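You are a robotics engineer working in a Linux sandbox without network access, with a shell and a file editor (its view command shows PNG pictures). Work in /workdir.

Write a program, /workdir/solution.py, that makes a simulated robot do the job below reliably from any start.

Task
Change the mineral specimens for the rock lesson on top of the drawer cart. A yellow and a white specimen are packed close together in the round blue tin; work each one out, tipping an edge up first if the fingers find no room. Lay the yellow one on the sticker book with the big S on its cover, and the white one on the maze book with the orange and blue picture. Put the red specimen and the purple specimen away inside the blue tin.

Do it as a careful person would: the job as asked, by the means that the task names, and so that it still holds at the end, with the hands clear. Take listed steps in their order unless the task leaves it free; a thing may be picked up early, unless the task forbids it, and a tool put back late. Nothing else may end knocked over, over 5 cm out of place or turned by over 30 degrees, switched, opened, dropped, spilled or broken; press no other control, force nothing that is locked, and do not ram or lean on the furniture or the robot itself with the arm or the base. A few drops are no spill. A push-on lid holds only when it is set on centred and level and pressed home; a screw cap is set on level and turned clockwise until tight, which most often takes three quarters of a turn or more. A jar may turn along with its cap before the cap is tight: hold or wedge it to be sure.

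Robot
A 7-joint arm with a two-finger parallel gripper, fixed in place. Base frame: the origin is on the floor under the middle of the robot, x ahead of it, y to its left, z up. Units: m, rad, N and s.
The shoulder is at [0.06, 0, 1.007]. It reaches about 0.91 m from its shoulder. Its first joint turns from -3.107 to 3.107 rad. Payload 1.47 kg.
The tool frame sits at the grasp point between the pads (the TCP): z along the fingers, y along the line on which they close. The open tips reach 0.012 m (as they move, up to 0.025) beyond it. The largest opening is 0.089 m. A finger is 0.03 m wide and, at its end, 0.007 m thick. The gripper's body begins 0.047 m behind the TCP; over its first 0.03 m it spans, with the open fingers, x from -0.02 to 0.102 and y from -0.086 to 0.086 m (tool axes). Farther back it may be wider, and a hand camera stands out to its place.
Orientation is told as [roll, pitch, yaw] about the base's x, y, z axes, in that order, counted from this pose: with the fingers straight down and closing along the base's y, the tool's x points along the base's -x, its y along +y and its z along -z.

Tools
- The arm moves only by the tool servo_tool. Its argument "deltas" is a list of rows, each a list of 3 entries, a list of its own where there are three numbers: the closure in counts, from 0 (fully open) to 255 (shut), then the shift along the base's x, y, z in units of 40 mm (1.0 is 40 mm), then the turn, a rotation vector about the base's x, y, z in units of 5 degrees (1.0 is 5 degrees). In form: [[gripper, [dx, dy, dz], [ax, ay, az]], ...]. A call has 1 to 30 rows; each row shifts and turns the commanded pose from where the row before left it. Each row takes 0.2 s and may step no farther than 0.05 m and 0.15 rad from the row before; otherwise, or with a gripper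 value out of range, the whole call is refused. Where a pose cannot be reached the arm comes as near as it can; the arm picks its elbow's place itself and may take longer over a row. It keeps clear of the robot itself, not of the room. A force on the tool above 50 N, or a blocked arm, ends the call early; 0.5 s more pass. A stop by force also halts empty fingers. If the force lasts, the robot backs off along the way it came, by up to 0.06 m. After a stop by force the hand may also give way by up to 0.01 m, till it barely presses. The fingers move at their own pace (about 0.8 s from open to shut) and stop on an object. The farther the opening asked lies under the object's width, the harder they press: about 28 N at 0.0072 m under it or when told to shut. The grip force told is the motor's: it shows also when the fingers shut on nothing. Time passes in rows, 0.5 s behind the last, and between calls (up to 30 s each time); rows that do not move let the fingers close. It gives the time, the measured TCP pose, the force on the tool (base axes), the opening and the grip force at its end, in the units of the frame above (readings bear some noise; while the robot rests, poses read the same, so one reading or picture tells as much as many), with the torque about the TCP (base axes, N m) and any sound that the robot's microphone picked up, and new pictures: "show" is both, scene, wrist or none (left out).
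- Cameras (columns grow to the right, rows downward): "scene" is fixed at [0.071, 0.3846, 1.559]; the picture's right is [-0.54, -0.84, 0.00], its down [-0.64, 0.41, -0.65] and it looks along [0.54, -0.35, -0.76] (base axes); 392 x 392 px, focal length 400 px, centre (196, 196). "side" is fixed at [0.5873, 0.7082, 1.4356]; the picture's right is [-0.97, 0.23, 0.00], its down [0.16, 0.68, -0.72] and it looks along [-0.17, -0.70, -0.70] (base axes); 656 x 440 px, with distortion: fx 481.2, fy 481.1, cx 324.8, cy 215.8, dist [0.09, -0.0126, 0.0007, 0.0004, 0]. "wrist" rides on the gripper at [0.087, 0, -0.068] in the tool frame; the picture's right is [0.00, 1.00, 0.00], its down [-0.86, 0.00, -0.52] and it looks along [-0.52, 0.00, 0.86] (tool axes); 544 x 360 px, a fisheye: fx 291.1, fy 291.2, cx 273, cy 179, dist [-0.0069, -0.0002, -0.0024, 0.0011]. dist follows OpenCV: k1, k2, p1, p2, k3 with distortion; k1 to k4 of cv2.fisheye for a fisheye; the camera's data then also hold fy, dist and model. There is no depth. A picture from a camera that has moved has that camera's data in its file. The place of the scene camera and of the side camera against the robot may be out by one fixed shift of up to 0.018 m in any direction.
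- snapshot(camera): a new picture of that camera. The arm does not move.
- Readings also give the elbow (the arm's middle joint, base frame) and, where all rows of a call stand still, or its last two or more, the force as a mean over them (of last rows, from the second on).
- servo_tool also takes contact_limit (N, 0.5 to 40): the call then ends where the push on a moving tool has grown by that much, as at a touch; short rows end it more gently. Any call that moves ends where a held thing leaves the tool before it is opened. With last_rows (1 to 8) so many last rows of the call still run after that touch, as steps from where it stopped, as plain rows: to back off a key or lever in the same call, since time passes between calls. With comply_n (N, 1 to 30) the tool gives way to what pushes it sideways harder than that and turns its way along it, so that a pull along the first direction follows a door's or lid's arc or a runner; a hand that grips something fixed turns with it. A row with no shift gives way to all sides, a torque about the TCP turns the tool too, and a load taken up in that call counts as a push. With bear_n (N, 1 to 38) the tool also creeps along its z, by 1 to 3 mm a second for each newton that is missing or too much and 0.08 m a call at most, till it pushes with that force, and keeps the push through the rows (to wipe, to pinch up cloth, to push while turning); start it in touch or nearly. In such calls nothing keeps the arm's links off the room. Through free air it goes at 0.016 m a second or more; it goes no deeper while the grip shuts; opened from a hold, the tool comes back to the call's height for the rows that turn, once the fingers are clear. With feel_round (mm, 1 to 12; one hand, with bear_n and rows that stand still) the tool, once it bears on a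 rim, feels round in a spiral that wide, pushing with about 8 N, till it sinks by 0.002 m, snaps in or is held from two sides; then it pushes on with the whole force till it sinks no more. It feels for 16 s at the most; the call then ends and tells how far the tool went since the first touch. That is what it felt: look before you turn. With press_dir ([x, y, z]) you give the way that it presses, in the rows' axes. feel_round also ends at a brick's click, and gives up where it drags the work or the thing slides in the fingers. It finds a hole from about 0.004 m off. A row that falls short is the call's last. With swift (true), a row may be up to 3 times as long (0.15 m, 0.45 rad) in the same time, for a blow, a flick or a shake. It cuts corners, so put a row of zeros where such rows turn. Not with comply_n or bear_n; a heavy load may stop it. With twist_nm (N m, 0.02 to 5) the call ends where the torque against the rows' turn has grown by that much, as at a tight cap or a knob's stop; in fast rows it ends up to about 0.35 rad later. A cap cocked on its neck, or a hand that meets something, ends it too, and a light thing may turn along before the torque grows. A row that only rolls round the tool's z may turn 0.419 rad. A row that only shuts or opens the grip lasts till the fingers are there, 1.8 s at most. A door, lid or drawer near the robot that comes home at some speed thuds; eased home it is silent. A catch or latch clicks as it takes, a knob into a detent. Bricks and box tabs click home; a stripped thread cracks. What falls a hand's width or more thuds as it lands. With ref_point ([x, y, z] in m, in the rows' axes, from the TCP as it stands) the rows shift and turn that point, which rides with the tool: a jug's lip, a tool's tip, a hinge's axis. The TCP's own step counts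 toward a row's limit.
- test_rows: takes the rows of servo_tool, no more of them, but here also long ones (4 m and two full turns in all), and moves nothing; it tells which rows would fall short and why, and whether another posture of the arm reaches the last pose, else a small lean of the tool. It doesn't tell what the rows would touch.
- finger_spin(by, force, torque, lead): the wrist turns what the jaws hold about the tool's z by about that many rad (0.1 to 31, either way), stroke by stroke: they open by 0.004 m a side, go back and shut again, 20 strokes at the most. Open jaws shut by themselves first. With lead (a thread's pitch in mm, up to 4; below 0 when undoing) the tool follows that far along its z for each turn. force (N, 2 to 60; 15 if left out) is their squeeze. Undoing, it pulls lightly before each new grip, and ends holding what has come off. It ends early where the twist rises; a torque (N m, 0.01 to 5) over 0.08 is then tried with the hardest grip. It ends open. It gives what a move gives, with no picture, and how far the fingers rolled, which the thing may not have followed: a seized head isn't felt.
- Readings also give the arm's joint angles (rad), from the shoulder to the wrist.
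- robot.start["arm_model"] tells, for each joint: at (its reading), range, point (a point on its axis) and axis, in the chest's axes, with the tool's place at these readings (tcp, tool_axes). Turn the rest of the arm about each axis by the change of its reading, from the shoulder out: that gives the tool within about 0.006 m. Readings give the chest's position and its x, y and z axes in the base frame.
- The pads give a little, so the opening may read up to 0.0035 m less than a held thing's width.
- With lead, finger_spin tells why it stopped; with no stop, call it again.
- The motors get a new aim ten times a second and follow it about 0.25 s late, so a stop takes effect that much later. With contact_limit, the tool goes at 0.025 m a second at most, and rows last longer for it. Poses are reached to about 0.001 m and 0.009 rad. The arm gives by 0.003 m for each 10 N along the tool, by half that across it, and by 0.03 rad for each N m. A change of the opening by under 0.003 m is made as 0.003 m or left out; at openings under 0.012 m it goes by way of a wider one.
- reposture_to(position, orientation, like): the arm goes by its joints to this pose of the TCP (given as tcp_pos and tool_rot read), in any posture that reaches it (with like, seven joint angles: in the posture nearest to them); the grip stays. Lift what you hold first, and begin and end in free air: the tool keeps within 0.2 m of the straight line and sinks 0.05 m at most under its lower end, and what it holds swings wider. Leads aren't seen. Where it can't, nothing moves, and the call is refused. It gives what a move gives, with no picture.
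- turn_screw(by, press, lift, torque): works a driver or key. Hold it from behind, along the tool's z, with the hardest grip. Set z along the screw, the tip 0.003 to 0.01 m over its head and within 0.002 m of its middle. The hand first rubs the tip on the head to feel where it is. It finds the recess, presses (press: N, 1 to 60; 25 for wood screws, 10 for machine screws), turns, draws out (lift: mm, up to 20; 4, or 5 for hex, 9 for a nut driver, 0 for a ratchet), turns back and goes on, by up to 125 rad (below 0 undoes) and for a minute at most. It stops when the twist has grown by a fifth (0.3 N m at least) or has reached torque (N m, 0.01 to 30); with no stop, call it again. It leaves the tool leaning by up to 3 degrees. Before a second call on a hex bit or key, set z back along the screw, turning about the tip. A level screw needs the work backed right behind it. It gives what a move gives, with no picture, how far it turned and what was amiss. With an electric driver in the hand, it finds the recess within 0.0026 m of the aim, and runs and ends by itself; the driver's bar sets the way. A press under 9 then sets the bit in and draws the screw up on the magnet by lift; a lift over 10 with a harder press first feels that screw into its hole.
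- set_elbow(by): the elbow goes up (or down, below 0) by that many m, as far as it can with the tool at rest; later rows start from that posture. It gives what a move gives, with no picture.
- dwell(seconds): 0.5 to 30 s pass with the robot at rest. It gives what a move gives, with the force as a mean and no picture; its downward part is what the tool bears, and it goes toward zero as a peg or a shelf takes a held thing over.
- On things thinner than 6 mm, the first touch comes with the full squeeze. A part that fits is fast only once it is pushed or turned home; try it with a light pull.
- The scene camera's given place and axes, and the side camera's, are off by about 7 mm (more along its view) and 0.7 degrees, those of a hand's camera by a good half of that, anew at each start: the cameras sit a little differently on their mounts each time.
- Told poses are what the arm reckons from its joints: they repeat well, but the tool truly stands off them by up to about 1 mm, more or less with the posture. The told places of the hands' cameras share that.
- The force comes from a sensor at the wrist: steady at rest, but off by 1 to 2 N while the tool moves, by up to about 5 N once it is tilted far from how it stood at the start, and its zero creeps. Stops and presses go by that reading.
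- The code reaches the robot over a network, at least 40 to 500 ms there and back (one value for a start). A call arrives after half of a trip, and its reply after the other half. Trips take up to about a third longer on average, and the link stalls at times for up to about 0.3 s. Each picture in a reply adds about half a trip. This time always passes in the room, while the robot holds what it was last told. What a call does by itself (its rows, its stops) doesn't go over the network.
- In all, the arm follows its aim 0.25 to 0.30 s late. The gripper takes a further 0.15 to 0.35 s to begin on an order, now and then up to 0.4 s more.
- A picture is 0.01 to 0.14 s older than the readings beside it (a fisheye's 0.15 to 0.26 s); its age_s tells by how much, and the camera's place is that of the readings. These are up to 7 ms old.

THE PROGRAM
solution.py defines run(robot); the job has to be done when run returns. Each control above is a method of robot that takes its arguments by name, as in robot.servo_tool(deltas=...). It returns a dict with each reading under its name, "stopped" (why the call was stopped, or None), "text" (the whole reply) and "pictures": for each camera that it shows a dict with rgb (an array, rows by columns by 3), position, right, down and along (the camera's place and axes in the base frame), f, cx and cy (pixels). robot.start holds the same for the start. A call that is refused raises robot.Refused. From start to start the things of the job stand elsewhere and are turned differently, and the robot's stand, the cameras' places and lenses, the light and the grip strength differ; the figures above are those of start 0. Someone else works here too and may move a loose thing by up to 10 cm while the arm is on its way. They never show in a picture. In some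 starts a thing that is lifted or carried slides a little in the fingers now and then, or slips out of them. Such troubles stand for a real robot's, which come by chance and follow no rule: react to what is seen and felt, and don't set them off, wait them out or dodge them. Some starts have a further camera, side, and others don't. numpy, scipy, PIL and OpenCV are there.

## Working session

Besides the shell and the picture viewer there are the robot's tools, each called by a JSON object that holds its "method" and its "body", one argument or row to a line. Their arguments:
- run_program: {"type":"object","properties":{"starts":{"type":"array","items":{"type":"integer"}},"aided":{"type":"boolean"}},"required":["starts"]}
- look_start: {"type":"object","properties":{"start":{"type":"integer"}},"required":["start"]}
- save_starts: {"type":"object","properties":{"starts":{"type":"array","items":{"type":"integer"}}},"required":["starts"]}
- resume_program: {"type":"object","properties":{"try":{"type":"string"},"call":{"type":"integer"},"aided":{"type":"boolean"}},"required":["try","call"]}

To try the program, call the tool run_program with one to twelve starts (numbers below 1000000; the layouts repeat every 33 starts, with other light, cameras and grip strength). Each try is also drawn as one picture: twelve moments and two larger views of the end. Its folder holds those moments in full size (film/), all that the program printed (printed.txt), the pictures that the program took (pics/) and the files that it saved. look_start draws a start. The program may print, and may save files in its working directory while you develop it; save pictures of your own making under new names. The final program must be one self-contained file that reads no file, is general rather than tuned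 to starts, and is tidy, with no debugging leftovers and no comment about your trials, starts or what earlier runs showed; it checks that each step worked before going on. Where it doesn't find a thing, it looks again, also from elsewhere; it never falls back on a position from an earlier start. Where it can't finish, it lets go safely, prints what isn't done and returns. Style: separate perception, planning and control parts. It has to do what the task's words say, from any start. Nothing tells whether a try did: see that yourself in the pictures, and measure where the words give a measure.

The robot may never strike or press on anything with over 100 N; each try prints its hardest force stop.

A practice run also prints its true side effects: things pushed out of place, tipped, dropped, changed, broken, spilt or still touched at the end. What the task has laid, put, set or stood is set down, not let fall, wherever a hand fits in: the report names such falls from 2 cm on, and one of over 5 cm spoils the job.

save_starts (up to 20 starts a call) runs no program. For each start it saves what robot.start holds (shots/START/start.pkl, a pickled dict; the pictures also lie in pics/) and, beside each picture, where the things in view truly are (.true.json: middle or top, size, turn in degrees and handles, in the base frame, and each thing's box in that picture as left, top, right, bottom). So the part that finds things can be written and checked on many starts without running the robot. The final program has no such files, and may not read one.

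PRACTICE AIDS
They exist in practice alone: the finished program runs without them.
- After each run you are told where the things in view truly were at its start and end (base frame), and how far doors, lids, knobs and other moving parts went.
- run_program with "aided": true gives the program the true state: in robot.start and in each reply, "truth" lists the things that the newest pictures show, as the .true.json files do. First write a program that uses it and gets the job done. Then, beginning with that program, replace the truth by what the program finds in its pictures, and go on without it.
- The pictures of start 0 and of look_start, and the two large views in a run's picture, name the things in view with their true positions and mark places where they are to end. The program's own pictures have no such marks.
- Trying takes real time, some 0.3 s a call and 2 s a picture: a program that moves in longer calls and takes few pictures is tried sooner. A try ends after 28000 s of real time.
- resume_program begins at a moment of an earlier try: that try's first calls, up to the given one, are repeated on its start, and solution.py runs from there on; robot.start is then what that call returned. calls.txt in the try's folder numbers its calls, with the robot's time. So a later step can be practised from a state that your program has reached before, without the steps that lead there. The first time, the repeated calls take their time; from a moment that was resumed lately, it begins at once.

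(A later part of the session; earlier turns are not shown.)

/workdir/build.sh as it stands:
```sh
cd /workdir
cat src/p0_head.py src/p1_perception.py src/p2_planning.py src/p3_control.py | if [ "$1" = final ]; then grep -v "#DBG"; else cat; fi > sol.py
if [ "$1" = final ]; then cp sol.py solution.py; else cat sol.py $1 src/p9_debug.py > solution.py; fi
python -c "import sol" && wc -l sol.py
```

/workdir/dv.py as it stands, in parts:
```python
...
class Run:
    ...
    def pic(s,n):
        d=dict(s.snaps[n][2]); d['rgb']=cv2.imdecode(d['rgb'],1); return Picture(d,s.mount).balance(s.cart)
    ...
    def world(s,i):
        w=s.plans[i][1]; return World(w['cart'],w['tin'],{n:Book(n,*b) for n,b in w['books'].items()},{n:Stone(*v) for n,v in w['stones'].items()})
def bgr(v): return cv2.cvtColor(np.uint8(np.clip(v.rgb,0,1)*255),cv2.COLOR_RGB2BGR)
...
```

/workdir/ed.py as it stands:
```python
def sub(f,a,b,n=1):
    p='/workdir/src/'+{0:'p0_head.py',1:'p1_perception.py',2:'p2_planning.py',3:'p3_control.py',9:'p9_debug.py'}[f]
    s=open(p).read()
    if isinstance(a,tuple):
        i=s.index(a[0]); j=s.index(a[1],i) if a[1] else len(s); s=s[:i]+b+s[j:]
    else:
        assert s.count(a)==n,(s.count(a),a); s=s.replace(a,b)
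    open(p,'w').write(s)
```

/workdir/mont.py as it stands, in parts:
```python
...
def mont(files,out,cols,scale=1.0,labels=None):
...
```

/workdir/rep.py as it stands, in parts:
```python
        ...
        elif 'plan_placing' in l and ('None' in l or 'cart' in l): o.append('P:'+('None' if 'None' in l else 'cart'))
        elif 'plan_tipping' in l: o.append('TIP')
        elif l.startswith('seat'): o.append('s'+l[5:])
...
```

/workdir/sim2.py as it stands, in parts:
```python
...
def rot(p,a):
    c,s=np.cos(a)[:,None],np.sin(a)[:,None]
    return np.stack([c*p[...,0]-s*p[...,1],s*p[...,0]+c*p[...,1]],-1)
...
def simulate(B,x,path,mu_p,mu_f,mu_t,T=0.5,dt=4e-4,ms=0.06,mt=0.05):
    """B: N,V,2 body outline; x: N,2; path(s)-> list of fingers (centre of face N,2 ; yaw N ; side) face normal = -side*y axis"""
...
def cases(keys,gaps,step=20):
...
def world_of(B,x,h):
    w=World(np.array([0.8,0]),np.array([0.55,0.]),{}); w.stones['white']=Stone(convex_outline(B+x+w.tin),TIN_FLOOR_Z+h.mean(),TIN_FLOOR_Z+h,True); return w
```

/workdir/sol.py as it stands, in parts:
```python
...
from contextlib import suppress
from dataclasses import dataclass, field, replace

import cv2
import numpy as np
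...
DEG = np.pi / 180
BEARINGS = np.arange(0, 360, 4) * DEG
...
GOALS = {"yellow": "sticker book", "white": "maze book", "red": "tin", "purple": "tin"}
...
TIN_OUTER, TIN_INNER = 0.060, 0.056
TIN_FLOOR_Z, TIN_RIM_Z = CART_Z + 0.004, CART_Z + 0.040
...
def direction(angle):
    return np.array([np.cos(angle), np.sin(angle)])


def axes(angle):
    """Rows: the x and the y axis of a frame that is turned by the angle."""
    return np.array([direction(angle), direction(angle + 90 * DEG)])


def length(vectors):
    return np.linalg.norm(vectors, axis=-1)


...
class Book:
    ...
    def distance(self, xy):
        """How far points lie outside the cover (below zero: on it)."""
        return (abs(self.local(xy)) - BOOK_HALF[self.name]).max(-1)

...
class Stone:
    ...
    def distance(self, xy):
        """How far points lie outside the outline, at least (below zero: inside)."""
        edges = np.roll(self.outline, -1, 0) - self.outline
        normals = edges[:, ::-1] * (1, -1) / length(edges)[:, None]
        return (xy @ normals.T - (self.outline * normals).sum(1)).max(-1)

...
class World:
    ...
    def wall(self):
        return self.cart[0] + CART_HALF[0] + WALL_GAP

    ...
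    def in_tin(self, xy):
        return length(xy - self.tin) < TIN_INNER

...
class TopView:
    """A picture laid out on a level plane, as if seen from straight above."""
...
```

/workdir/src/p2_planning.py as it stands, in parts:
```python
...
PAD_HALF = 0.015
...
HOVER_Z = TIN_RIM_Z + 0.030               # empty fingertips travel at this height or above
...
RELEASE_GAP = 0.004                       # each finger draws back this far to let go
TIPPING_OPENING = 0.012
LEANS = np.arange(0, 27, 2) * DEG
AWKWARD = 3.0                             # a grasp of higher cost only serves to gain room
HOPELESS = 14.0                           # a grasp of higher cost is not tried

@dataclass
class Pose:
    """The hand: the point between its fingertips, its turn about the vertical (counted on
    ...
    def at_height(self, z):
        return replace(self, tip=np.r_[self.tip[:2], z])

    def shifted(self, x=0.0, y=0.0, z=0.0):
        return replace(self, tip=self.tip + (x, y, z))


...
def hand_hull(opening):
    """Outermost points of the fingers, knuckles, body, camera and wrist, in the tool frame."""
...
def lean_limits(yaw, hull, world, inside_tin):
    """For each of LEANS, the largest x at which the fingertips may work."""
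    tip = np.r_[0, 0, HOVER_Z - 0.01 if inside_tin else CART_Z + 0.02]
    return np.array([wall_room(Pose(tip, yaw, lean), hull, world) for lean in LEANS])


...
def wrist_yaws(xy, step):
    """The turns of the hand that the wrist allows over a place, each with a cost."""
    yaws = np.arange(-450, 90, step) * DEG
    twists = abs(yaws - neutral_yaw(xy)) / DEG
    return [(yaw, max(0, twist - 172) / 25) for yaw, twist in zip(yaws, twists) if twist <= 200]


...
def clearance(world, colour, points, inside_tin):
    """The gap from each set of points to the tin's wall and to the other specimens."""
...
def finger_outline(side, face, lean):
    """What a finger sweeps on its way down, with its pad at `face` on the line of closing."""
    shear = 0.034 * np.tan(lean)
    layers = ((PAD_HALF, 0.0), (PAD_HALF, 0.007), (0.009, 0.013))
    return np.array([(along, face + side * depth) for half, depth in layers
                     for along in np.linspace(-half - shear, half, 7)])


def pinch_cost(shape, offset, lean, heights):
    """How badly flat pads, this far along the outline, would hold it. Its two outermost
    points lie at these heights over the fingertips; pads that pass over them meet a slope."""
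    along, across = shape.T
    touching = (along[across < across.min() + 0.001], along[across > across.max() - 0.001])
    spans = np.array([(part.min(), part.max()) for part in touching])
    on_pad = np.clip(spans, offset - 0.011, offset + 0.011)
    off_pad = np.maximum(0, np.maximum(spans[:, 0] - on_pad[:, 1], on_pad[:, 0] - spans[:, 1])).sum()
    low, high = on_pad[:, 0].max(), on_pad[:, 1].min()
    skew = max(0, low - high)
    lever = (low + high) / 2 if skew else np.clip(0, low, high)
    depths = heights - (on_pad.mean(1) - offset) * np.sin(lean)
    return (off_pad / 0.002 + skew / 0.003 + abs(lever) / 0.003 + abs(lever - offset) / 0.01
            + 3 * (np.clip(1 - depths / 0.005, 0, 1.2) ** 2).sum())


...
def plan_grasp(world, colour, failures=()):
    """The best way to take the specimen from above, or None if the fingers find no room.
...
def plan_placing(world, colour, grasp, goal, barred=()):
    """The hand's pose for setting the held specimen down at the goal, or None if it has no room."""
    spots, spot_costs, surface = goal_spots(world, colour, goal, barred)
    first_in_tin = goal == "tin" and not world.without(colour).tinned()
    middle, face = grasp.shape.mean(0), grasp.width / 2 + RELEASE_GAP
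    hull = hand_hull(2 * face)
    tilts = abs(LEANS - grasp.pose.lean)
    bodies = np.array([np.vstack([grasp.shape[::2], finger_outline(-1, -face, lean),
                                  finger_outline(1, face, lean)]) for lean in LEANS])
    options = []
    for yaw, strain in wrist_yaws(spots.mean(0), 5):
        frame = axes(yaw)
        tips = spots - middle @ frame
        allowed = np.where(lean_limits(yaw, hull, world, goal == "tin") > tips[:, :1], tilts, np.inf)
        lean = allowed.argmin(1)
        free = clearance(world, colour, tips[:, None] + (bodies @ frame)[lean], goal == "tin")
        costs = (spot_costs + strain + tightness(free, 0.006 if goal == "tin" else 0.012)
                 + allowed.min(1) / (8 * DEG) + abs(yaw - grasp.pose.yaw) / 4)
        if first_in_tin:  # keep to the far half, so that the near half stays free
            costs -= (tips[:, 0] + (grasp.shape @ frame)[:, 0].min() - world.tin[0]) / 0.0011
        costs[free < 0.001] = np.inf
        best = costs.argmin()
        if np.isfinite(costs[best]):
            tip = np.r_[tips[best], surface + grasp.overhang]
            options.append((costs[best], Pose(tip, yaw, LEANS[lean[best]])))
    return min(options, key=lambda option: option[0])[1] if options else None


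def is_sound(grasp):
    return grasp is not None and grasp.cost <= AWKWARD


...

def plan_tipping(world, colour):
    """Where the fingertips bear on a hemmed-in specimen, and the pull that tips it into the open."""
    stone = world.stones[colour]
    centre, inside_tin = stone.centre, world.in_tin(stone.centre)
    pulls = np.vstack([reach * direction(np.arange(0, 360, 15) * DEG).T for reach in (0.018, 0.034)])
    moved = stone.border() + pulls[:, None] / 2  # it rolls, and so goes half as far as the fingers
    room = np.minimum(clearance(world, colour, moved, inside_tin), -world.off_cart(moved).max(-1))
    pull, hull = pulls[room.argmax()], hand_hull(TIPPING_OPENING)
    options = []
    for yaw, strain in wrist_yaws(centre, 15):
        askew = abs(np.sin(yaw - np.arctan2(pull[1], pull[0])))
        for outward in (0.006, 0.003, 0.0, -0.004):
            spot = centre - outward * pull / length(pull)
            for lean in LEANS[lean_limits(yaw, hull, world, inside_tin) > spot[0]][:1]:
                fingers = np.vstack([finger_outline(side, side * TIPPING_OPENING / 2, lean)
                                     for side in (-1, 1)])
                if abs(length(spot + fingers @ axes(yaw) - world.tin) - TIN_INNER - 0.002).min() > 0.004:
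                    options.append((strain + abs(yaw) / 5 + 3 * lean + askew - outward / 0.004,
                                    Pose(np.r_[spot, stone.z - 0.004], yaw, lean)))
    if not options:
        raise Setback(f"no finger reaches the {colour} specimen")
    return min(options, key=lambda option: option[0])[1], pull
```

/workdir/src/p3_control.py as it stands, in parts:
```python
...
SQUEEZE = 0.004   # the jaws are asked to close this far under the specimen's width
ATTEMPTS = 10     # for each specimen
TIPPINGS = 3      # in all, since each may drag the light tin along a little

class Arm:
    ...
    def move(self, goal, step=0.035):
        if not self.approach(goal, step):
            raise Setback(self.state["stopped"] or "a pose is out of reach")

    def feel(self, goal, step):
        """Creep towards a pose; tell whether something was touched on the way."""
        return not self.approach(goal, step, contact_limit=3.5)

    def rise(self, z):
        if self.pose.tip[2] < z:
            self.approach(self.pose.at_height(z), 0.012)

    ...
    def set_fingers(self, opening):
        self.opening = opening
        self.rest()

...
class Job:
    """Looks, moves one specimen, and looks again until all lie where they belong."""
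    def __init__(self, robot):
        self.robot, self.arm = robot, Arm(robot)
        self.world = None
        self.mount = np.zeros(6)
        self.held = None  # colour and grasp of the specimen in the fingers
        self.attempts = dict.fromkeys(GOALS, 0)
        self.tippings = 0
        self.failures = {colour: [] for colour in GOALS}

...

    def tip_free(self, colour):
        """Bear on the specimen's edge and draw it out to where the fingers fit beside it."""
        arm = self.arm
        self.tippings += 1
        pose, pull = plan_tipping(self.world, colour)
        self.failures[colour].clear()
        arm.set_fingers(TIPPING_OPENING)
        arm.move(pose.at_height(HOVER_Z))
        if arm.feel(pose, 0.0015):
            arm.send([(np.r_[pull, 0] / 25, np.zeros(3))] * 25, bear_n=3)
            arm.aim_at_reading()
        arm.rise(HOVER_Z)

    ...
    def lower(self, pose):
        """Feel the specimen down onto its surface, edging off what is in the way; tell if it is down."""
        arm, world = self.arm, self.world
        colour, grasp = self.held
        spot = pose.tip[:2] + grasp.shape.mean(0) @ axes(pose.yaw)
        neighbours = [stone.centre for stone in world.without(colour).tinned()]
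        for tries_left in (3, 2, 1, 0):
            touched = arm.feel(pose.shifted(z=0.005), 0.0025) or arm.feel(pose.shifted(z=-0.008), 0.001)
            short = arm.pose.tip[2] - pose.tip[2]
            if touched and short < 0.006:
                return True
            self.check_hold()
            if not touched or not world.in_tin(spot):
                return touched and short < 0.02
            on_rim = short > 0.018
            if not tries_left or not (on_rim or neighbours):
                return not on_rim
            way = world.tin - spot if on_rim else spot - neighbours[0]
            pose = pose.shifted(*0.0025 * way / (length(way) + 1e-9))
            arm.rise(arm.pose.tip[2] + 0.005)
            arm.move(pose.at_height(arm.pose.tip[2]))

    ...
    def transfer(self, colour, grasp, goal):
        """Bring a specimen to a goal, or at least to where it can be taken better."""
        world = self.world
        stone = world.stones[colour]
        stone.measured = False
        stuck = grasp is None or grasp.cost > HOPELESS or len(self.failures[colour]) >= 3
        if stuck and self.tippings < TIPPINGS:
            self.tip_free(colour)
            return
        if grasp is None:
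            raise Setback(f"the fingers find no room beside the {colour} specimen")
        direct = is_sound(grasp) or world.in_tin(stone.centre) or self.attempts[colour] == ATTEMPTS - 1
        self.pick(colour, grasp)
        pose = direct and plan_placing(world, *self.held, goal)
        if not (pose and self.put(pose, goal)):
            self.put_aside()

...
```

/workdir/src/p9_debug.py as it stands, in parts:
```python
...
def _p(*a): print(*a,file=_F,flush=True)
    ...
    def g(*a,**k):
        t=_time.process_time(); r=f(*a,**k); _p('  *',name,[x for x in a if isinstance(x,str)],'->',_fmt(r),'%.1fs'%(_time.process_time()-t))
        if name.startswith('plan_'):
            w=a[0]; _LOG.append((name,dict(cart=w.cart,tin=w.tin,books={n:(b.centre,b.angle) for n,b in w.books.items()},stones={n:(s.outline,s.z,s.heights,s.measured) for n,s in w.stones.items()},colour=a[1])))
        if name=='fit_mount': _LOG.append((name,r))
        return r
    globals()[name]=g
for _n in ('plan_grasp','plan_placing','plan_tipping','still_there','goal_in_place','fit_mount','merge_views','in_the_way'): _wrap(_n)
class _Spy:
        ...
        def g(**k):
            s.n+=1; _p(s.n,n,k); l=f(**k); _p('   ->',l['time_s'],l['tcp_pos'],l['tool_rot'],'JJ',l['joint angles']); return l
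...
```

```bash
cd /workdir && python - <<'E'
from ed import sub
sub(0,'''from dataclasses import dataclass, field, replace
''','''from dataclasses import dataclass, field, replace
from itertools import product
''')
sub(0,'''@dataclass
class Book:''','''def unit(vectors):
    return vectors / (length(vectors)[..., None] + 1e-12)


@dataclass
class Book:''')
sub(2,'''TIPPING_OPENING = 0.012
''','''TIPPING_OPENING = 0.012
SWINGING_OPENING = 0.054
''')
sub(2,'''def pinch_cost(''','''def both_fingers(opening, lean):
    return np.vstack([finger_outline(side, side * opening / 2, lean) for side in (-1, 1)])


def pinch_cost(''')
sub(2,('    middle, face = grasp.shape.mean(0)','    options = []\n    for yaw, strain in wrist_yaws(spots'),'''    middle, opening = grasp.shape.mean(0), grasp.width + 2 * RELEASE_GAP
    hull = hand_hull(opening)
    tilts = abs(LEANS - grasp.pose.lean)
    bodies = np.array([np.vstack([grasp.shape[::2], both_fingers(opening, lean)]) for lean in LEANS])
''')
sub(2,'''                fingers = np.vstack([finger_outline(side, side * TIPPING_OPENING / 2, lean)
                                     for side in (-1, 1)])
                if abs(length(spot + fingers @ axes(yaw) - world.tin)''','''                fingers = spot + both_fingers(TIPPING_OPENING, lean) @ axes(yaw)
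                if abs(length(fingers - world.tin)''')
sub(2,"centre - outward * pull / length(pull)","centre - outward * unit(pull)")
sub(3,"0.0025 * way / (length(way) + 1e-9)","0.0025 * unit(way)")
sub(2,'''def plan_tipping(''','''def plan_swinging(world, colour):
    """For a specimen at the tin's wall: a pose with one finger's edge in the gap behind its end,
    and the pull that swings this end into the open. None if there is no such gap."""
    stone = world.stones[colour]
    centre, border = stone.centre, stone.border()
    if not world.in_tin(centre) or length(border - world.tin).max() < TIN_INNER - 0.012:
        return None
    edges = border + 0.0025 * unit(border - centre)
    behind = unit(border - centre) @ unit(centre - world.tin)
    pulls = 0.022 * unit(world.tin - edges)
    hull, options = hand_hull(SWINGING_OPENING), []
    corners = np.array([*product((-1, 1), repeat=2)]) * (PAD_HALF, SWINGING_OPENING / 2)
    for yaw, strain in wrist_yaws(centre, 10):
        limits = lean_limits(yaw, hull, world, inside_tin=True)
        for (lean, limit), corner in product(zip(LEANS[::2], limits[::2]), corners):
            tips = edges - corner @ axes(yaw)
            fingers = tips[:, None] + both_fingers(SWINGING_OPENING, lean) @ axes(yaw)
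            swept = np.hstack([fingers, fingers + pulls[:, None]])
            free = np.minimum(clearance(world, colour, swept, True), stone.distance(fingers).min(1))
            fits = (free > 0.001) & (behind > 0) & (np.maximum(tips, tips + pulls)[:, 0] < limit)
            for k in np.flatnonzero(fits):
                pose = Pose(np.r_[tips[k], TIN_FLOOR_Z + 0.003 + PAD_HALF * np.sin(lean)], yaw, lean)
                options.append((strain + abs(yaw) / 10 + 3 * lean - 10 * behind[k], pose, pulls[k]))
    return min(options, key=lambda option: option[0])[1:] if options else None


def plan_tipping(''')
sub(3,'''    def tip_free(self, colour):''','''    def swing_free(self, colour, pose, pull):
        """Reach behind the end of a specimen that lies along the tin's wall and turn it off the wall."""
        arm = self.arm
        self.swings[colour] += 1
        self.failures[colour].clear()
        arm.set_fingers(SWINGING_OPENING)
        arm.move(pose.at_height(HOVER_Z))
        if arm.feel(pose, 0.003):
            arm.move(arm.pose.shifted(z=0.0012))
        arm.feel(arm.pose.shifted(*pull), 0.002)
        arm.move(arm.pose.shifted(*-0.003 * unit(pull)))
        arm.rise(HOVER_Z)

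    def tip_free(self, colour):''')
sub(3,'''        stuck = grasp is None''','''        if not is_sound(grasp) and self.swings[colour] < SWINGS and (swing := plan_swinging(world, colour)):
            self.swing_free(colour, *swing)
            return
        stuck = grasp is None''')
sub(3,'''        self.tippings = 0
        self.failures''','''        self.swings = dict.fromkeys(GOALS, 0)
        self.tippings = 0
        self.failures''')
sub(3,'''ATTEMPTS = 10     # for each specimen
''','''ATTEMPTS = 14     # for each specimen
SWINGS = 5        # for each specimen
''')
sub(9,"'plan_tipping',","'plan_tipping','plan_swinging',")
E
sed -i "s/elif 'plan_tipping' in l: o.append('TIP')/elif 'plan_tipping' in l: o.append('TIP')\n        elif 'plan_swinging' in l: o.append('noswing' if 'None' in l else 'SWING')/" rep.py
sh build.sh
cat > t24.py <<'E'
from sim2 import *
import sys
cx=float(sys.argv[1]); rng=np.random.default_rng(0)
def W(c):
    w=world_of(*c[3:]); w.cart=np.array([cx,0]); return w
cost=lambda c:(g.cost if (g:=plan_grasp(W(c),'white')) else 99)
C=[]
for c in cases([('white',0),('white',66),('yellow',0)],(0,0.005)):
    b=rng.integers(90); C.append((*c[:3],c[3]@axes(b*4*DEG),c[4]@axes(b*4*DEG),np.roll(c[5],b)))
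C=[c for c in C if cost(c)>3]; o=[len(C)]
for it in range(4):
    t=time.time(); P=[plan_swinging(W(c),'white') for c in C]; o.append('\n noplan %d (%.1fs) costs %s'%(sum(p is None for p in P),(time.time()-t)/len(C),[round(cost(c)) for c,p in zip(C,P) if p is None]))
    C=[c for c,p in zip(C,P) if p]; P=[p for p in P if p]; N=len(C)
    if not N: break
    B=np.array([c[3] for c in C]); x=np.array([c[4] for c in C])
    tip=np.array([p[0].tip[:2]-(0.55,0) for p in P])+rng.uniform(-1,1,(N,2))*0.0008; yaw=np.array([p[0].yaw for p in P]); d=np.array([p[1] for p in P])
    path=lambda s:[(tip+d*s+k*SWINGING_OPENING/2*direction(yaw+90*DEG).T,yaw,np.full(N,k)) for k in(-1,1)]
    xs,th,X,TH,_=simulate(B,x,path,np.full(N,.6),np.full(N,0.5),np.full(N,0.5)); B2=rot(B,th)
    C=[(*c[:3],B2[i],xs[i]-X[i],np.roll(c[5],int(round(th[i]/DEG/4)))) for i,c in enumerate(C)]
    k=np.array([cost(c) for c in C]); o.append('tin %.0f/%.0f spin %s med %.1f left %d'%(length(X).max()*1e3,abs(TH).max()/DEG,np.percentile(abs(th)/DEG,[10,50,90]).round(),np.median(k),(k>3).sum()))
    C=[c for c,q in zip(C,k) if q>3]
    if not C: break
print(cx,*o,np.sort(k[k>3]).round())
E
(python t24.py 0.52 > a.txt &  python t24.py 0.48 > b.txt; wait); cat a.txt b.txt; python - <<'E'
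import sys; sys.path.insert(0,'/workdir')
from dv import *
print(sorted(round(float(r.world(0).tin[0]-r.cart[0]),3) for r in (Run(d[5:]) for d in glob.glob('runs/023*'))))
E
```

```text
1290 sol.py
[0.038, 0.04, 0.042, 0.076, 0.077, 0.077, 0.078, 0.078, 0.078, 0.078, 0.078, 0.123]Traceback (most recent call last):
  File "/workdir/t24.py", line 12, in <module>
    t=time.time(); P=[plan_swinging(W(c),'white') for c in C]; o.append('\n noplan %d (%.1fs) costs %s'%(sum(p is None for p in P),(time.time()-t)/len(C),[round(cost(c)) for c,p in zip(C,P) if p is None]))
      ^^^^
NameError: name 'time' is not defined. Did you forget to import 'time'?
Traceback (most recent call last):
  File "/workdir/t24.py", line 12, in <module>
    t=time.time(); P=[plan_swinging(W(c),'white') for c in C]; o.append('\n noplan %d (%.1fs) costs %s'%(sum(p is None for p in P),(time.time()-t)/len(C),[round(cost(c)) for c,p in zip(C,P) if p is None]))
      ^^^^
NameError: name 'time' is not defined. Did you forget to import 'time'?
```

```bash
cd /workdir && sed -i 's/^import sys$/import sys,time/' t24.py && (OMP_NUM_THREADS=1 python t24.py 0.472 > a.txt &  OMP_NUM_THREADS=1 python t24.py 0.427 > b.txt; wait); cat a.txt b.txt
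```

```text
0.472 67 
 noplan 0 (0.6s) costs [] tin 1/0 spin [19. 34. 44.] med 2.1 left 26 
 noplan 0 (0.5s) costs [] tin 1/0 spin [23. 33. 43.] med 1.8 left 5 
 noplan 0 (0.5s) costs [] tin 1/0 spin [ 3. 31. 40.] med 4.0 left 3 
 noplan 0 (0.5s) costs [] tin 1/0 spin [ 3. 15. 36.] med 1.4 left 1 [11.]
0.427 91 
 noplan 22 (0.6s) costs [20, 15, 99, 12, 10, 99, 99, 6, 9, 11, 99, 15, 99, 99, 99, 7, 9, 16, 23, 15, 10, 99] tin 1/0 spin [11. 32. 44.] med 5.3 left 52 
 noplan 9 (0.5s) costs [4, 5, 5, 6, 7, 14, 9, 9, 8] tin 1/0 spin [ 1. 30. 39.] med 5.8 left 39 
 noplan 12 (0.4s) costs [6, 6, 6, 6, 5, 4, 7, 6, 3, 5, 6, 9] tin 1/0 spin [ 0. 28. 42.] med 6.0 left 22 
 noplan 6 (0.4s) costs [5, 5, 10, 7, 7, 9] tin 1/0 spin [ 0. 23. 39.] med 5.1 left 10 [ 4.  5.  5.  6.  7.  9.  9. 11. 12. 99.]
```

```bash
cd /workdir && cat > hook6.py <<'E'

_put=Job.put; _rng=np.random.default_rng(SEED); _cnt=[0]
def _put2(self,pose,goal):
    colour,grasp=self.held
    if colour!='white': return _put(self,pose,goal)
    _p('TRIAL got',self.robot.T['notions'],self.attempts['white'])
    _cnt[0]+=1
    if _cnt[0]>8: raise RuntimeError('rig done')
    arm,w=self.arm,self.world
    yaw=_rng.uniform(*YAWS)*DEG; d=direction(yaw+90*DEG)*_rng.choice([-1,1])
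    if abs(d[0])>0.6 and w.wall-w.tin[0]<0.125: d=-d*np.sign(d[0])
    mid=grasp.shape.mean(0)@axes(yaw)
    p=Pose(np.r_[w.tin+0.012*d-mid,TIN_FLOOR_Z+grasp.overhang],yaw,grasp.pose.lean)
    if not _put(self,p,'tin'): return False
    arm.set_fingers(0.012)
    p=Pose(np.r_[w.tin+(0.012-grasp.width/2-0.019)*d,TIN_FLOOR_Z+0.004],yaw,6*DEG)
    arm.move(p.at_height(HOVER_Z)); arm.feel(p,0.003)
    arm.feel(arm.pose.shifted(*d*(0.0475-grasp.width/2)),0.003); arm.move(arm.pose.shifted(*-0.004*d)); arm.rise(HOVER_Z)
    self.attempts['white']=-1; self.swings['white']=0; self.tippings=0
    _p('TRIAL set',self.robot.T['notions'],self.robot.T['quartz'])
    return True
Job.put=_put2
E
cat > rep2.py <<'E'
import sys,re,glob
for d in sorted(glob.glob(f'runs/{sys.argv[1]}_*')):
  print(d); o=''; a=None
  for l in open(d+'/dbg.txt'):
    if m:=re.search(r"plan_grasp \['(\w)\w+'\] -> (?:None|.*yaw (\S+) lean (\d+)\) in (\d+).* w (\S+) cost (\S+)\))",l):
        o+=f" {m[1]}:none" if m[2] is None else f" | {m[1]} {m[2]}/{m[3]} in{m[4]} w{float(m[5])*1e3:.0f} c{float(m[6]):.1f}"
    elif 'plan_swinging' in l: o+=' noswing' if 'None' in l else ' SWING'
    elif 'plan_tipping' in l: o+=' TIP'
    elif 'held thing left' in l: o+=' slip@'+l.split()[0]
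    elif l.startswith('TRIAL'):
        v=[eval(x) for x in re.findall(r'\(\[.*?\)',l)]
        if 'set' in l: a=v[0]; q=v[1]; o='  at (%.0f %.0f) tilt %d:'%(1e3*(q[0][0]-a[0][0]),1e3*(q[0][1]-a[0][1]),q[2])
        else:
            if a: o+=' => tin %.0f %.0f mm %.0f deg'%(1e3*(v[0][0][0]-a[0][0]),1e3*(v[0][0][1]-a[0][1]),(v[0][1]-a[1]+180)%360-180)
            print(o); o=''
  print(o)
E
(echo "SEED=1; YAWS=(-90,30)"; cat hook6.py) > h.py; sh build.sh h.py
```

```text
1290 sol.py
```

{"method": "resume_program", "body": {
  "try": "023_start51",
  "call": 75,
  "aided": true
}}

```text
start 51: the program ran to its end; ended at 1381 s after 730 calls; force stops 0; side effects: none; picture: runs/025_start51/film.png
truly, at the start (base frame, m): pyrite specimen middle [0.573, 0.174, 0.805], turned 180.0 degrees; sticker book middle [0.424, 0.244, 0.793], turned 57.0 degrees; quartz specimen middle [0.624, 0.175, 0.808], turned 180.0 degrees; puzzle book middle [0.593, -0.021, 0.792], turned -56.0 degrees; jasper specimen middle [0.601, 0.289, 0.801], turned 98.0 degrees; notions tin middle [0.6, 0.174, 0.81], turned 180.0 degrees; amethyst specimen middle [0.458, 0.006, 0.803], turned 166.0 degrees; pocket paint case middle [0.453, -0.325, 0.814], turned -90.0 degrees; copier copy key middle [0.443, -0.518, 0.901], slid to -0.0 (shut 0.0, open 0.003); pencil box middle [0.598, -0.34, 0.829], turned -90.0 degrees; copier power key middle [0.538, -0.518, 0.901], slid to -0.0 (shut 0.0, open 0.003)
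truly, at the end (base frame, m): pyrite specimen middle [0.422, 0.247, 0.807], turned 180.0 degrees; sticker book middle [0.424, 0.244, 0.793], turned 57.0 degrees; quartz specimen middle [0.594, 0.197, 0.803], turned -51.0 degrees; puzzle book middle [0.593, -0.021, 0.792], turned -56.0 degrees; jasper specimen middle [0.601, 0.289, 0.801], turned 98.0 degrees; notions tin middle [0.601, 0.166, 0.81], turned -179.0 degrees; amethyst specimen middle [0.458, 0.006, 0.803], turned 166.0 degrees; cart crayon drawer middle [0.508, 0.115, 0.704], slid to 0.0 (shut 0.0, open 0.23); cart pencil drawer middle [0.508, 0.115, 0.619], slid to 0.0 (shut 0.0, open 0.23); coloured pencil middle [0.497, 0.247, 0.61], turned 2.0 degrees; cart marker drawer middle [0.508, 0.115, 0.535], slid to 0.0 (shut 0.0, open 0.23); felt pen middle [0.522, 0.262, 0.529], turned -2.0 degrees; letter tile middle [0.584, 0.264, 0.443], turned -68.0 degrees; cart letter drawer middle [0.508, 0.115, 0.45], slid to 0.0 (shut 0.0, open 0.23)
truly, parts that move: copier copy key slides from 0 (shut) to 3 (open) mm: -0 at the start, -0 to -0 on the way, -0 at the end; copier power key slides from 0 (shut) to 3 (open) mm: -0 at the start, -0 to -0 on the way, -0 at the end; cart crayon drawer slides from 0 (shut) to 230 (open) mm: 0 at the start, 0 to 0 on the way, 0 at the end; cart pencil drawer slides from 0 (shut) to 230 (open) mm: 0 at the start, 0 to 0 on the way, 0 at the end; cart marker drawer slides from 0 (shut) to 230 (open) mm: 0 at the start, 0 to 0 on the way, 0 at the end; cart letter drawer slides from 0 (shut) to 230 (open) mm: 0 at the start, 0 to 0 on the way, 0 at the end
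Setback: the white specimen slipped out of the fingers.
Setback: the fingers lost the white specimen.
Stopped: rig done.
Not done: the white specimen is not at the maze book.
Not done: the red specimen is not at the tin.
Not done: the purple specimen is not at the tin.
```

```bash
cd /workdir && python rep2.py 025; grep TRIAL runs/025*/dbg.txt | head -1
```

```text
runs/025_start51
 | w -75/0 in8 w43 c3.4 SWING | w -50/0 in2 w39 c2.9
  at (18 26) tilt 64: | w -305/2 in6 w47 c5.0 SWING | w -300/2 in8 w47 c5.1 SWING | w 30/4 in4 w38 c1.4 => tin 0 2 mm 0 deg
  at (-33 -12) tilt 64: | w 20/0 in10 w45 c6.7 SWING | w 25/0 in12 w44 c5.8 SWING | w 15/0 in10 w46 c5.8 SWING | w 15/0 in10 w45 c5.0 SWING | w -150/0 in8 w40 c3.0 slip@245 => tin 1 -2 mm -1 deg
 slip@250 | w -65/0 in12 w40 c6.4 SWING | w -70/0 in4 w38 c0.5 => tin 4 -6 mm 0 deg
  at (-19 -31) tilt 152: | w -135/0 in14 w47 c5.7 SWING | w -145/0 in8 w44 c3.6 SWING | w 0/0 in8 w38 c1.9 => tin 0 0 mm 0 deg
  at (6 -35) tilt 152: | w -95/0 in12 w46 c5.9 SWING | w -105/0 in8 w44 c5.7 SWING | w -320/0 in8 w38 c3.9 SWING | w -145/0 in4 w38 c0.6 => tin 1 0 mm 0 deg
  at (-16 -24) tilt 152: | w -120/0 in8 w49 c4.5 SWING | w -145/0 in8 w42 c2.3 slip@508 | w -145/0 in8 w42 c3.4 SWING | w -5/0 in0 w38 c0.2 => tin 0 0 mm 0 deg
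  at (-35 -2) tilt 152: | w 5/0 in10 w48 c5.0 SWING | w 15/0 in12 w51 c7.2 SWING | w 0/0 in8 w48 c4.5 SWING | w -15/0 in8 w42 c3.6 SWING | w -40/0 in8 w38 c0.9 => tin -1 0 mm 0 deg
  at (14 34) tilt 152: | w -115/0 in10 w51 c6.5 SWING | w -100/0 in12 w52 c6.5 SWING | w -70/0 in8 w38 c2.6 => tin 1 1 mm 1 deg

TRIAL got ([0.6, 0.174, 0.81], -180.0, 0) 1
```

```bash
cd /workdir && cat > rep3.py <<'E'
import sys,re,glob,numpy as np
for d in sorted(glob.glob(f'runs/{sys.argv[1]}_*')):
  T={}; cur=None
  for l in open(d+'/dbg.txt'):
    if ' truth ' in l:
        m=re.search(r'truth (\w+) (\[.*\]) (\S+) (\S+)',l); T[m[1]]=(np.array(eval(m[2])),float(m[3]),float(m[4]))
    if 'plan_swinging' in l and 'None' not in l:
        k={'w':'quartz','y':'pyrite','r':'jasper','p':'amethyst'}[l.split("'")[1][0]]; cur=(T[k],re.search(r'yaw \S+ lean \d+',l)[0],[])
    if cur and 'stopped' in l: cur[2].append(re.search(r', (\S+)\]',l)[1])
    if cur and 'plan_grasp' in l:
        r=lambda s:1e3*np.linalg.norm((s[0]-T['notions'][0])[:2])
        print('r %.0f>%.0f spin %.0f tilt %d>%d'%(r(cur[0]),r(T[k]),(T[k][1]-cur[0][1]+180)%360-180,cur[0][2],T[k][2]),*cur[2],end='; '); cur=None
E
python rep3.py 025; sed -i 's/^cx=float(sys.argv\[1\])/import sol; sol.PL,sol.FW=float(sys.argv[2]),float(sys.argv[3]); cx=float(sys.argv[1])/' t24.py
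sed -i 's/pulls = 0.022 \* unit(world.tin - edges)/pulls = PL * unit(world.tin + FW * (centre - edges) - edges)/' sol.py
export OMP_NUM_THREADS=1; ( (python t24.py 0.472 0.028 0; python t24.py 0.472 0.024 1) > a.txt &  (python t24.py 0.472 0.028 1;python t24.py 0.472 0.026 2.5) > b.txt; wait); cat a.txt b.txt | cut -c1-120 | sed 's/noplan 0.*costs \[\]//'
```

```text
r 32>27 spin -14 tilt 64>64; r 32>32 spin 0 tilt 64>64 0.8441; r 31>25 spin 22 tilt 64>64; r 35>35 spin -3 tilt 64>64; r 35>35 spin -1 tilt 64>64; r 35>34 spin -3 tilt 64>64; r 34>29 spin -14 tilt 64>64; r 30>26 spin -22 tilt 152>152; r 36>33 spin 18 tilt 152>152; r 33>27 spin 9 tilt 152>152; r 35>31 spin 15 tilt 152>152; r 31>25 spin 9 tilt 152>152; r 25>20 spin 6 tilt 152>152; r 29>28 spin 23 tilt 152>152; r 27>19 spin 9 tilt 152>152; r 34>32 spin -5 tilt 152>152; r 32>33 spin 12 tilt 152>152; r 33>32 spin 17 tilt 152>146; r 32>31 spin 26 tilt 146>152; r 37>36 spin -15 tilt 152>152; r 35>32 spin -22 tilt 152>152; 0.472 67 
 noplan 1 (0.6s) costs [7] tin 1/0 spin [12. 38. 50.] med 3.1 left 33 
 noplan 3 (0.5s) costs [3, 6, 8] tin 1/0 spin [ 0. 40. 49.] med 2.1 left 9 
 noplan 1 (0.5s) costs [4] tin 1/0 spin [ 0.  0. 29.] med 7.2 left 6 
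  tin 1/0 spin [ 0.  0. 22.] med 7.2 left 5 [ 5.  6.  8.  9. 11.]
0.472 67 
 noplan 7 (0.6s) costs [8, 6, 8, 6, 6, 10, 7] tin 3/1 spin [23. 33. 44.] med 2.3 left 16 
  tin 3/1 spin [13. 25. 37.] med 3.0 left 8 
 noplan 1 (0.5s) costs [7] tin 3/1 spin [21. 26. 40.] med 2.5 left 1 
  tin 1/0 spin [21. 21. 21.] med 7.8 left 1 [8.]
0.472 67 
 noplan 64 (0.6s) costs [3, 4, 5, 8, 6, 8, 6, 6, 5, 8, 7, 4, 5, 5, 7, 6, 8, 7, 6, 5, 7, 7, 6, 4, 5, 5, 6, 6, 10, 8, 5, 6
 noplan 2 (0.7s) costs [7, 5] [5. 7.]
0.472 67 
 noplan 23 (0.6s) costs [8, 6, 6, 7, 8, 6, 7, 5, 6, 10, 6, 7, 6, 7, 11, 9, 8, 5, 8, 4, 8, 7, 8] tin 7/3 spin [17. 31. 40
 noplan 5 (0.5s) costs [7, 8, 6, 6, 7] tin 4/2 spin [24. 30. 39.] med 1.9 left 4 
 noplan 1 (0.5s) costs [6] tin 1/0 spin [26. 30. 36.] med 2.6 left 1 
  tin 1/1 spin [32. 32. 32.] med 1.7 left 0 []
```

```bash
cd /workdir && sh build.sh && cat > t25.py <<'E'
from dv import *
import sys
r=Run(sys.argv[1]); ims=[]; k=0
for e in r.L:
    if e[0]=='snap': n=e[1]
    if e[0].startswith('plan_'):
        if e[0]=='plan_swinging':
            c=e[1]['colour']; w=r.world(k); st=w.stones[c]; g=plan_swinging(w,c)
            v=TopView(r.pic(n),w.tin,0.06,st.z,0.0004); im=bgr(v).copy()
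            px=lambda p:np.int32(((p-v.xy[0,0])/v.cell)[:,::-1])
            cv2.polylines(im,[px(st.outline)],True,(0,255,0),1)
            cv2.polylines(im,[px(w.tin+TIN_INNER*direction(BEARINGS).T)],True,(0,255,255),1)
            if g:
              for s in(-1,1):
                for d,col in((0,(0,0,255)),(g[1],(255,0,255))):
                    cv2.polylines(im,[cv2.convexHull(px(g[0].tip[:2]+d+finger_outline(s,s*SWINGING_OPENING/2,g[0].lean)@axes(g[0].yaw)))],True,col,1)
            ims.append(im)
        k+=1
mont(ims[int(sys.argv[2]):int(sys.argv[3])],'m.png',4)
E
python t25.py 025_start51 0 8
```

```text
1290 sol.py
```

View /workdir/m.png

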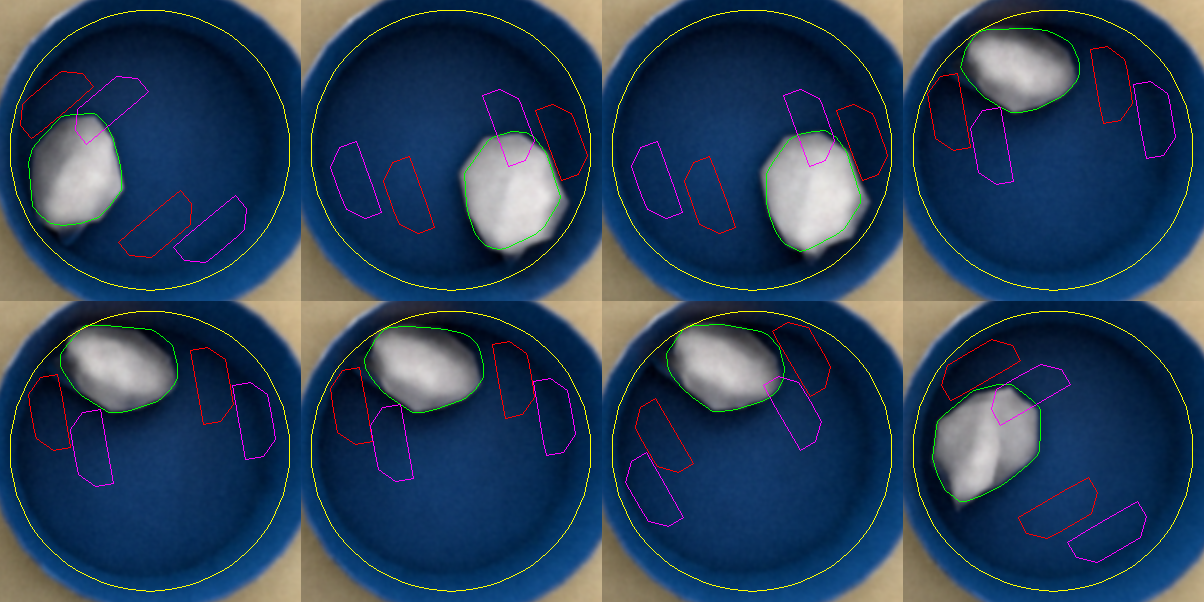

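```bash
cd /workdir && python - <<'E'
from ed import sub
sub(2,('    edges = border + 0.0025 * unit','    hull, options = hand_hull(SWINGING'),'''    edges = np.repeat(border + 0.0025 * unit(border - centre), 3, axis=0)
    pulls = 0.022 * unit(world.tin - edges + np.resize((0, 0.6, 1.2), (len(edges), 1)) * (centre - edges))
    bites = -stone.distance(edges + 0.7 * pulls)
    useful = (bites > 0) & ((edges - centre) @ (centre - world.tin) > 0)
    edges, pulls, bites = edges[useful], pulls[useful], bites[useful]
''')
sub(2,'''            fits = (free > 0.001) & (behind > 0) & (np.maximum(tips, tips + pulls)[:, 0] < limit)
            for k in np.flatnonzero(fits):''','''            for k in np.flatnonzero((free > 0.001) & (np.maximum(tips, tips + pulls)[:, 0] < limit)):''')
sub(2,"- 10 * behind[k]","- bites[k] / 0.002")
E
sh build.sh; sed -i 's/^import sol; sol.PL.*; cx=/cx=/' t24.py
export OMP_NUM_THREADS=1; ( python t24.py 0.472 > a.txt &  python t24.py 0.427 > b.txt; wait); cat a.txt b.txt | sed 's/noplan 0.*costs \[\]//'
```

```text
1291 sol.py
0.472 67 
  tin 4/2 spin [21. 30. 41.] med 2.4 left 22 
  tin 2/1 spin [23. 29. 38.] med 2.3 left 4 
  tin 2/1 spin [20. 28. 37.] med 4.7 left 3 
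  tin 1/1 spin [23. 23. 28.] med 2.1 left 1 [8.]
0.427 91 
 noplan 25 (0.8s) costs [20, 15, 99, 12, 10, 99, 99, 6, 9, 11, 99, 9, 15, 99, 99, 99, 7, 9, 16, 23, 15, 8, 10, 99, 99] tin 4/2 spin [19. 32. 39.] med 5.2 left 50 
 noplan 5 (0.8s) costs [12, 9, 9, 10, 10] tin 5/2 spin [14. 26. 36.] med 6.1 left 43 
 noplan 5 (0.7s) costs [5, 6, 6, 4, 5] tin 1/1 spin [15. 28. 38.] med 5.0 left 28 
 noplan 6 (0.7s) costs [6, 6, 9, 10, 10, 9] tin 1/1 spin [ 4. 28. 34.] med 4.8 left 19 [ 3.  3.  4.  4.  4.  4.  4.  5.  5.  5.  5.  5.  6.  6.  6.  7.  9.  9.
 10.]
```

```bash
cd /workdir && (echo "SEED=2; YAWS=(-90,30)"; cat hook6.py | sed 's/yaw=_rng.uniform(\*YAWS)\*DEG/yaw=_rng.uniform(*(YAWS if w.wall-w.tin[0]>0.1 else (-25,25)))*DEG/; s/yaw,6\*DEG)/yaw,max(grasp.pose.lean,6*DEG if w.wall-w.tin[0]>0.1 else 16*DEG))/') > h.py; sh build.sh h.py
```

```text
1291 sol.py
```

{"method": "run_program", "body": {
  "starts": [44,52],
  "aided": true
}}

```text
start 44: the program ran to its end; ended at 1128 s after 767 calls; force stops 0; side effects: none; picture: runs/026_start44/film.png
truly, at the start (base frame, m): pyrite specimen middle [0.668, 0.12, 0.805], turned 180.0 degrees; sticker book middle [0.536, 0.153, 0.793], turned -78.0 degrees; quartz specimen middle [0.72, 0.121, 0.808], turned 180.0 degrees; puzzle book middle [0.523, -0.006, 0.792], turned -176.0 degrees; jasper specimen middle [0.673, 0.265, 0.801], turned -82.0 degrees; notions tin middle [0.696, 0.12, 0.81], turned 180.0 degrees; amethyst specimen middle [0.635, -0.058, 0.803], turned -167.0 degrees
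truly, at the end (base frame, m): pyrite specimen middle [0.534, 0.154, 0.807], turned -178.0 degrees; sticker book middle [0.536, 0.153, 0.793], turned -78.0 degrees; quartz specimen middle [0.701, 0.083, 0.808], turned 175.0 degrees; puzzle book middle [0.523, -0.006, 0.792], turned -176.0 degrees; jasper specimen middle [0.692, 0.129, 0.805], turned -99.0 degrees; notions tin middle [0.7, 0.116, 0.81], turned -179.0 degrees; amethyst specimen middle [0.635, -0.058, 0.803], turned -167.0 degrees
truly, parts that move: cart crayon drawer slides from 0 (shut) to 230 (open) mm: 0 at the start, 0 to 0 on the way, 0 at the end; cart pencil drawer slides from 0 (shut) to 230 (open) mm: 0 at the start, 0 to 0 on the way, 0 at the end; cart marker drawer slides from 0 (shut) to 230 (open) mm: 0 at the start, 0 to 0 on the way, 0 at the end; copier copy key slides from 0 (shut) to 3 (open) mm: -0 at the start, -0 to -0 on the way, -0 at the end; cart letter drawer slides from 0 (shut) to 230 (open) mm: 0 at the start, 0 to 0 on the way, 0 at the end; copier power key slides from 0 (shut) to 3 (open) mm: -0 at the start, -0 to -0 on the way, -0 at the end
Setback: the fingers find no room beside the white specimen.
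Setback: the fingers find no room beside the white specimen.
Setback: the fingers find no room beside the white specimen.
Setback: the fingers find no room beside the white specimen.
Setback: the fingers find no room beside the white specimen.
Setback: the fingers find no room beside the white specimen.
Setback: the fingers find no room beside the white specimen.
Setback: the fingers find no room beside the white specimen.
Setback: the fingers find no room beside the white specimen.
Setback: the fingers find no room beside the white specimen.
Setback: the fingers find no room beside the white specimen.
Setback: the fingers find no room beside the white specimen.
Setback: the fingers find no room beside the white specimen.
Setback: the fingers find no room beside the white specimen.
Setback: the fingers find no room beside the white specimen.
Setback: the fingers find no room beside the white specimen.
Setback: the fingers find no room beside the white specimen.
Setback: the fingers find no room beside the white specimen.
Setback: the fingers find no room beside the white specimen.
Setback: the fingers find no room beside the white specimen.
Setback: the fingers find no room beside the white specimen.
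Setback: the fingers find no room beside the white specimen.
Setback: the fingers find no room beside the white specimen.
Setback: the fingers find no room beside the white specimen.
Setback: the fingers find no room beside the white specimen.
Not done: the white specimen is not at the maze book.
Not done: the purple specimen is not at the tin.

start 52: the program ran to its end; ended at 1026 s after 633 calls; force stops 0; side effects: none; picture: runs/026_start52/film.png
truly, at the start (base frame, m): pyrite specimen middle [0.539, 0.17, 0.805], turned 180.0 degrees; sticker book middle [0.504, 0.326, 0.793], turned 167.0 degrees; quartz specimen middle [0.59, 0.171, 0.808], turned 180.0 degrees; puzzle book middle [0.421, 0.105, 0.792], turned -96.0 degrees; jasper specimen middle [0.62, 0.331, 0.801], turned 28.0 degrees; notions tin middle [0.566, 0.17, 0.81], turned 180.0 degrees; amethyst specimen middle [0.535, -0.002, 0.803], turned -74.0 degrees; cart crayon drawer middle [0.508, 0.165, 0.704], slid to 0.0 (shut 0.0, open 0.23)
truly, at the end (base frame, m): pyrite specimen middle [0.503, 0.328, 0.807], turned 180.0 degrees; sticker book middle [0.504, 0.326, 0.793], turned 167.0 degrees; quartz specimen middle [0.572, 0.184, 0.808], turned -92.0 degrees; puzzle book middle [0.419, 0.104, 0.792], turned -95.0 degrees; jasper specimen middle [0.62, 0.331, 0.801], turned 28.0 degrees; notions tin middle [0.565, 0.161, 0.81], turned 173.0 degrees; amethyst specimen middle [0.535, -0.002, 0.803], turned -74.0 degrees; cart crayon drawer middle [0.508, 0.165, 0.704], slid to 0.0 (shut 0.0, open 0.23); cart pencil drawer middle [0.508, 0.165, 0.619], slid to 0.0 (shut 0.0, open 0.23); coloured pencil middle [0.496, 0.007, 0.61], turned -1.0 degrees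; cart marker drawer middle [0.508, 0.165, 0.535], slid to 0.0 (shut 0.0, open 0.23); cart letter drawer middle [0.508, 0.165, 0.45], slid to 0.0 (shut 0.0, open 0.23)
truly, parts that move: cart crayon drawer slides from 0 (shut) to 230 (open) mm: 0 at the start, 0 to 0 on the way, 0 at the end; cart pencil drawer slides from 0 (shut) to 230 (open) mm: 0 at the start, 0 to 0 on the way, 0 at the end; cart marker drawer slides from 0 (shut) to 230 (open) mm: 0 at the start, 0 to 0 on the way, 0 at the end; cart letter drawer slides from 0 (shut) to 230 (open) mm: 0 at the start, 0 to 0 on the way, 0 at the end
Stopped: rig done.
Not done: the white specimen is not at the maze book.
Not done: the red specimen is not at the tin.
Not done: the purple specimen is not at the tin.
```

{"method": "resume_program", "body": {
  "try": "023_start51",
  "call": 75,
  "aided": true
}}

```text
start 51: the program ran to its end; ended at 1216 s after 645 calls; force stops 0; side effects: none; picture: runs/027_start51/film.png
truly, at the start (base frame, m): pyrite specimen middle [0.573, 0.174, 0.805], turned 180.0 degrees; sticker book middle [0.424, 0.244, 0.793], turned 57.0 degrees; quartz specimen middle [0.624, 0.175, 0.808], turned 180.0 degrees; puzzle book middle [0.593, -0.021, 0.792], turned -56.0 degrees; jasper specimen middle [0.601, 0.289, 0.801], turned 98.0 degrees; notions tin middle [0.6, 0.174, 0.81], turned 180.0 degrees; amethyst specimen middle [0.458, 0.006, 0.803], turned 166.0 degrees; pocket paint case middle [0.453, -0.325, 0.814], turned -90.0 degrees; copier copy key middle [0.443, -0.518, 0.901], slid to -0.0 (shut 0.0, open 0.003); pencil box middle [0.598, -0.34, 0.829], turned -90.0 degrees; copier power key middle [0.538, -0.518, 0.901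], slid to -0.0 (shut 0.0, open 0.003)
truly, at the end (base frame, m): pyrite specimen middle [0.422, 0.247, 0.807], turned 180.0 degrees; sticker book middle [0.424, 0.244, 0.793], turned 57.0 degrees; quartz specimen middle [0.588, 0.18, 0.811], turned 87.0 degrees; puzzle book middle [0.593, -0.021, 0.792], turned -56.0 degrees; jasper specimen middle [0.601, 0.289, 0.801], turned 98.0 degrees; notions tin middle [0.585, 0.153, 0.81], turned -175.0 degrees; amethyst specimen middle [0.458, 0.006, 0.803], turned 166.0 degrees; cart crayon drawer middle [0.508, 0.115, 0.704], slid to 0.0 (shut 0.0, open 0.23); cart pencil drawer middle [0.508, 0.115, 0.619], slid to 0.0 (shut 0.0, open 0.23); coloured pencil middle [0.497, 0.247, 0.61], turned 2.0 degrees; cart marker drawer middle [0.508, 0.115, 0.535], slid to 0.0 (shut 0.0, open 0.23); felt pen middle [0.522, 0.262, 0.529], turned -2.0 degrees; cart letter drawer middle [0.508, 0.115, 0.45], slid to 0.0 (shut 0.0, open 0.23); letter tile middle [0.584, 0.264, 0.443], turned -68.0 degrees
truly, parts that move: copier copy key slides from 0 (shut) to 3 (open) mm: -0 at the start, -0 to -0 on the way, -0 at the end; copier power key slides from 0 (shut) to 3 (open) mm: -0 at the start, -0 to -0 on the way, -0 at the end; cart crayon drawer slides from 0 (shut) to 230 (open) mm: 0 at the start, 0 to 0 on the way, 0 at the end; cart pencil drawer slides from 0 (shut) to 230 (open) mm: 0 at the start, 0 to 0 on the way, 0 at the end; cart marker drawer slides from 0 (shut) to 230 (open) mm: 0 at the start, 0 to 0 on the way, 0 at the end; cart letter drawer slides from 0 (shut) to 230 (open) mm: 0 at the start, 0 to 0 on the way, 0 at the end
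Setback: the white specimen slipped out of the fingers.
Setback: the fingers missed the white specimen.
Setback: the fingers rode up a sloping flank of the white specimen.
Setback: the white specimen slipped out of the fingers.
Setback: the fingers missed the white specimen.
Stopped: rig done.
Not done: the white specimen is not at the maze book.
Not done: the red specimen is not at the tin.
Not done: the purple specimen is not at the tin.
```

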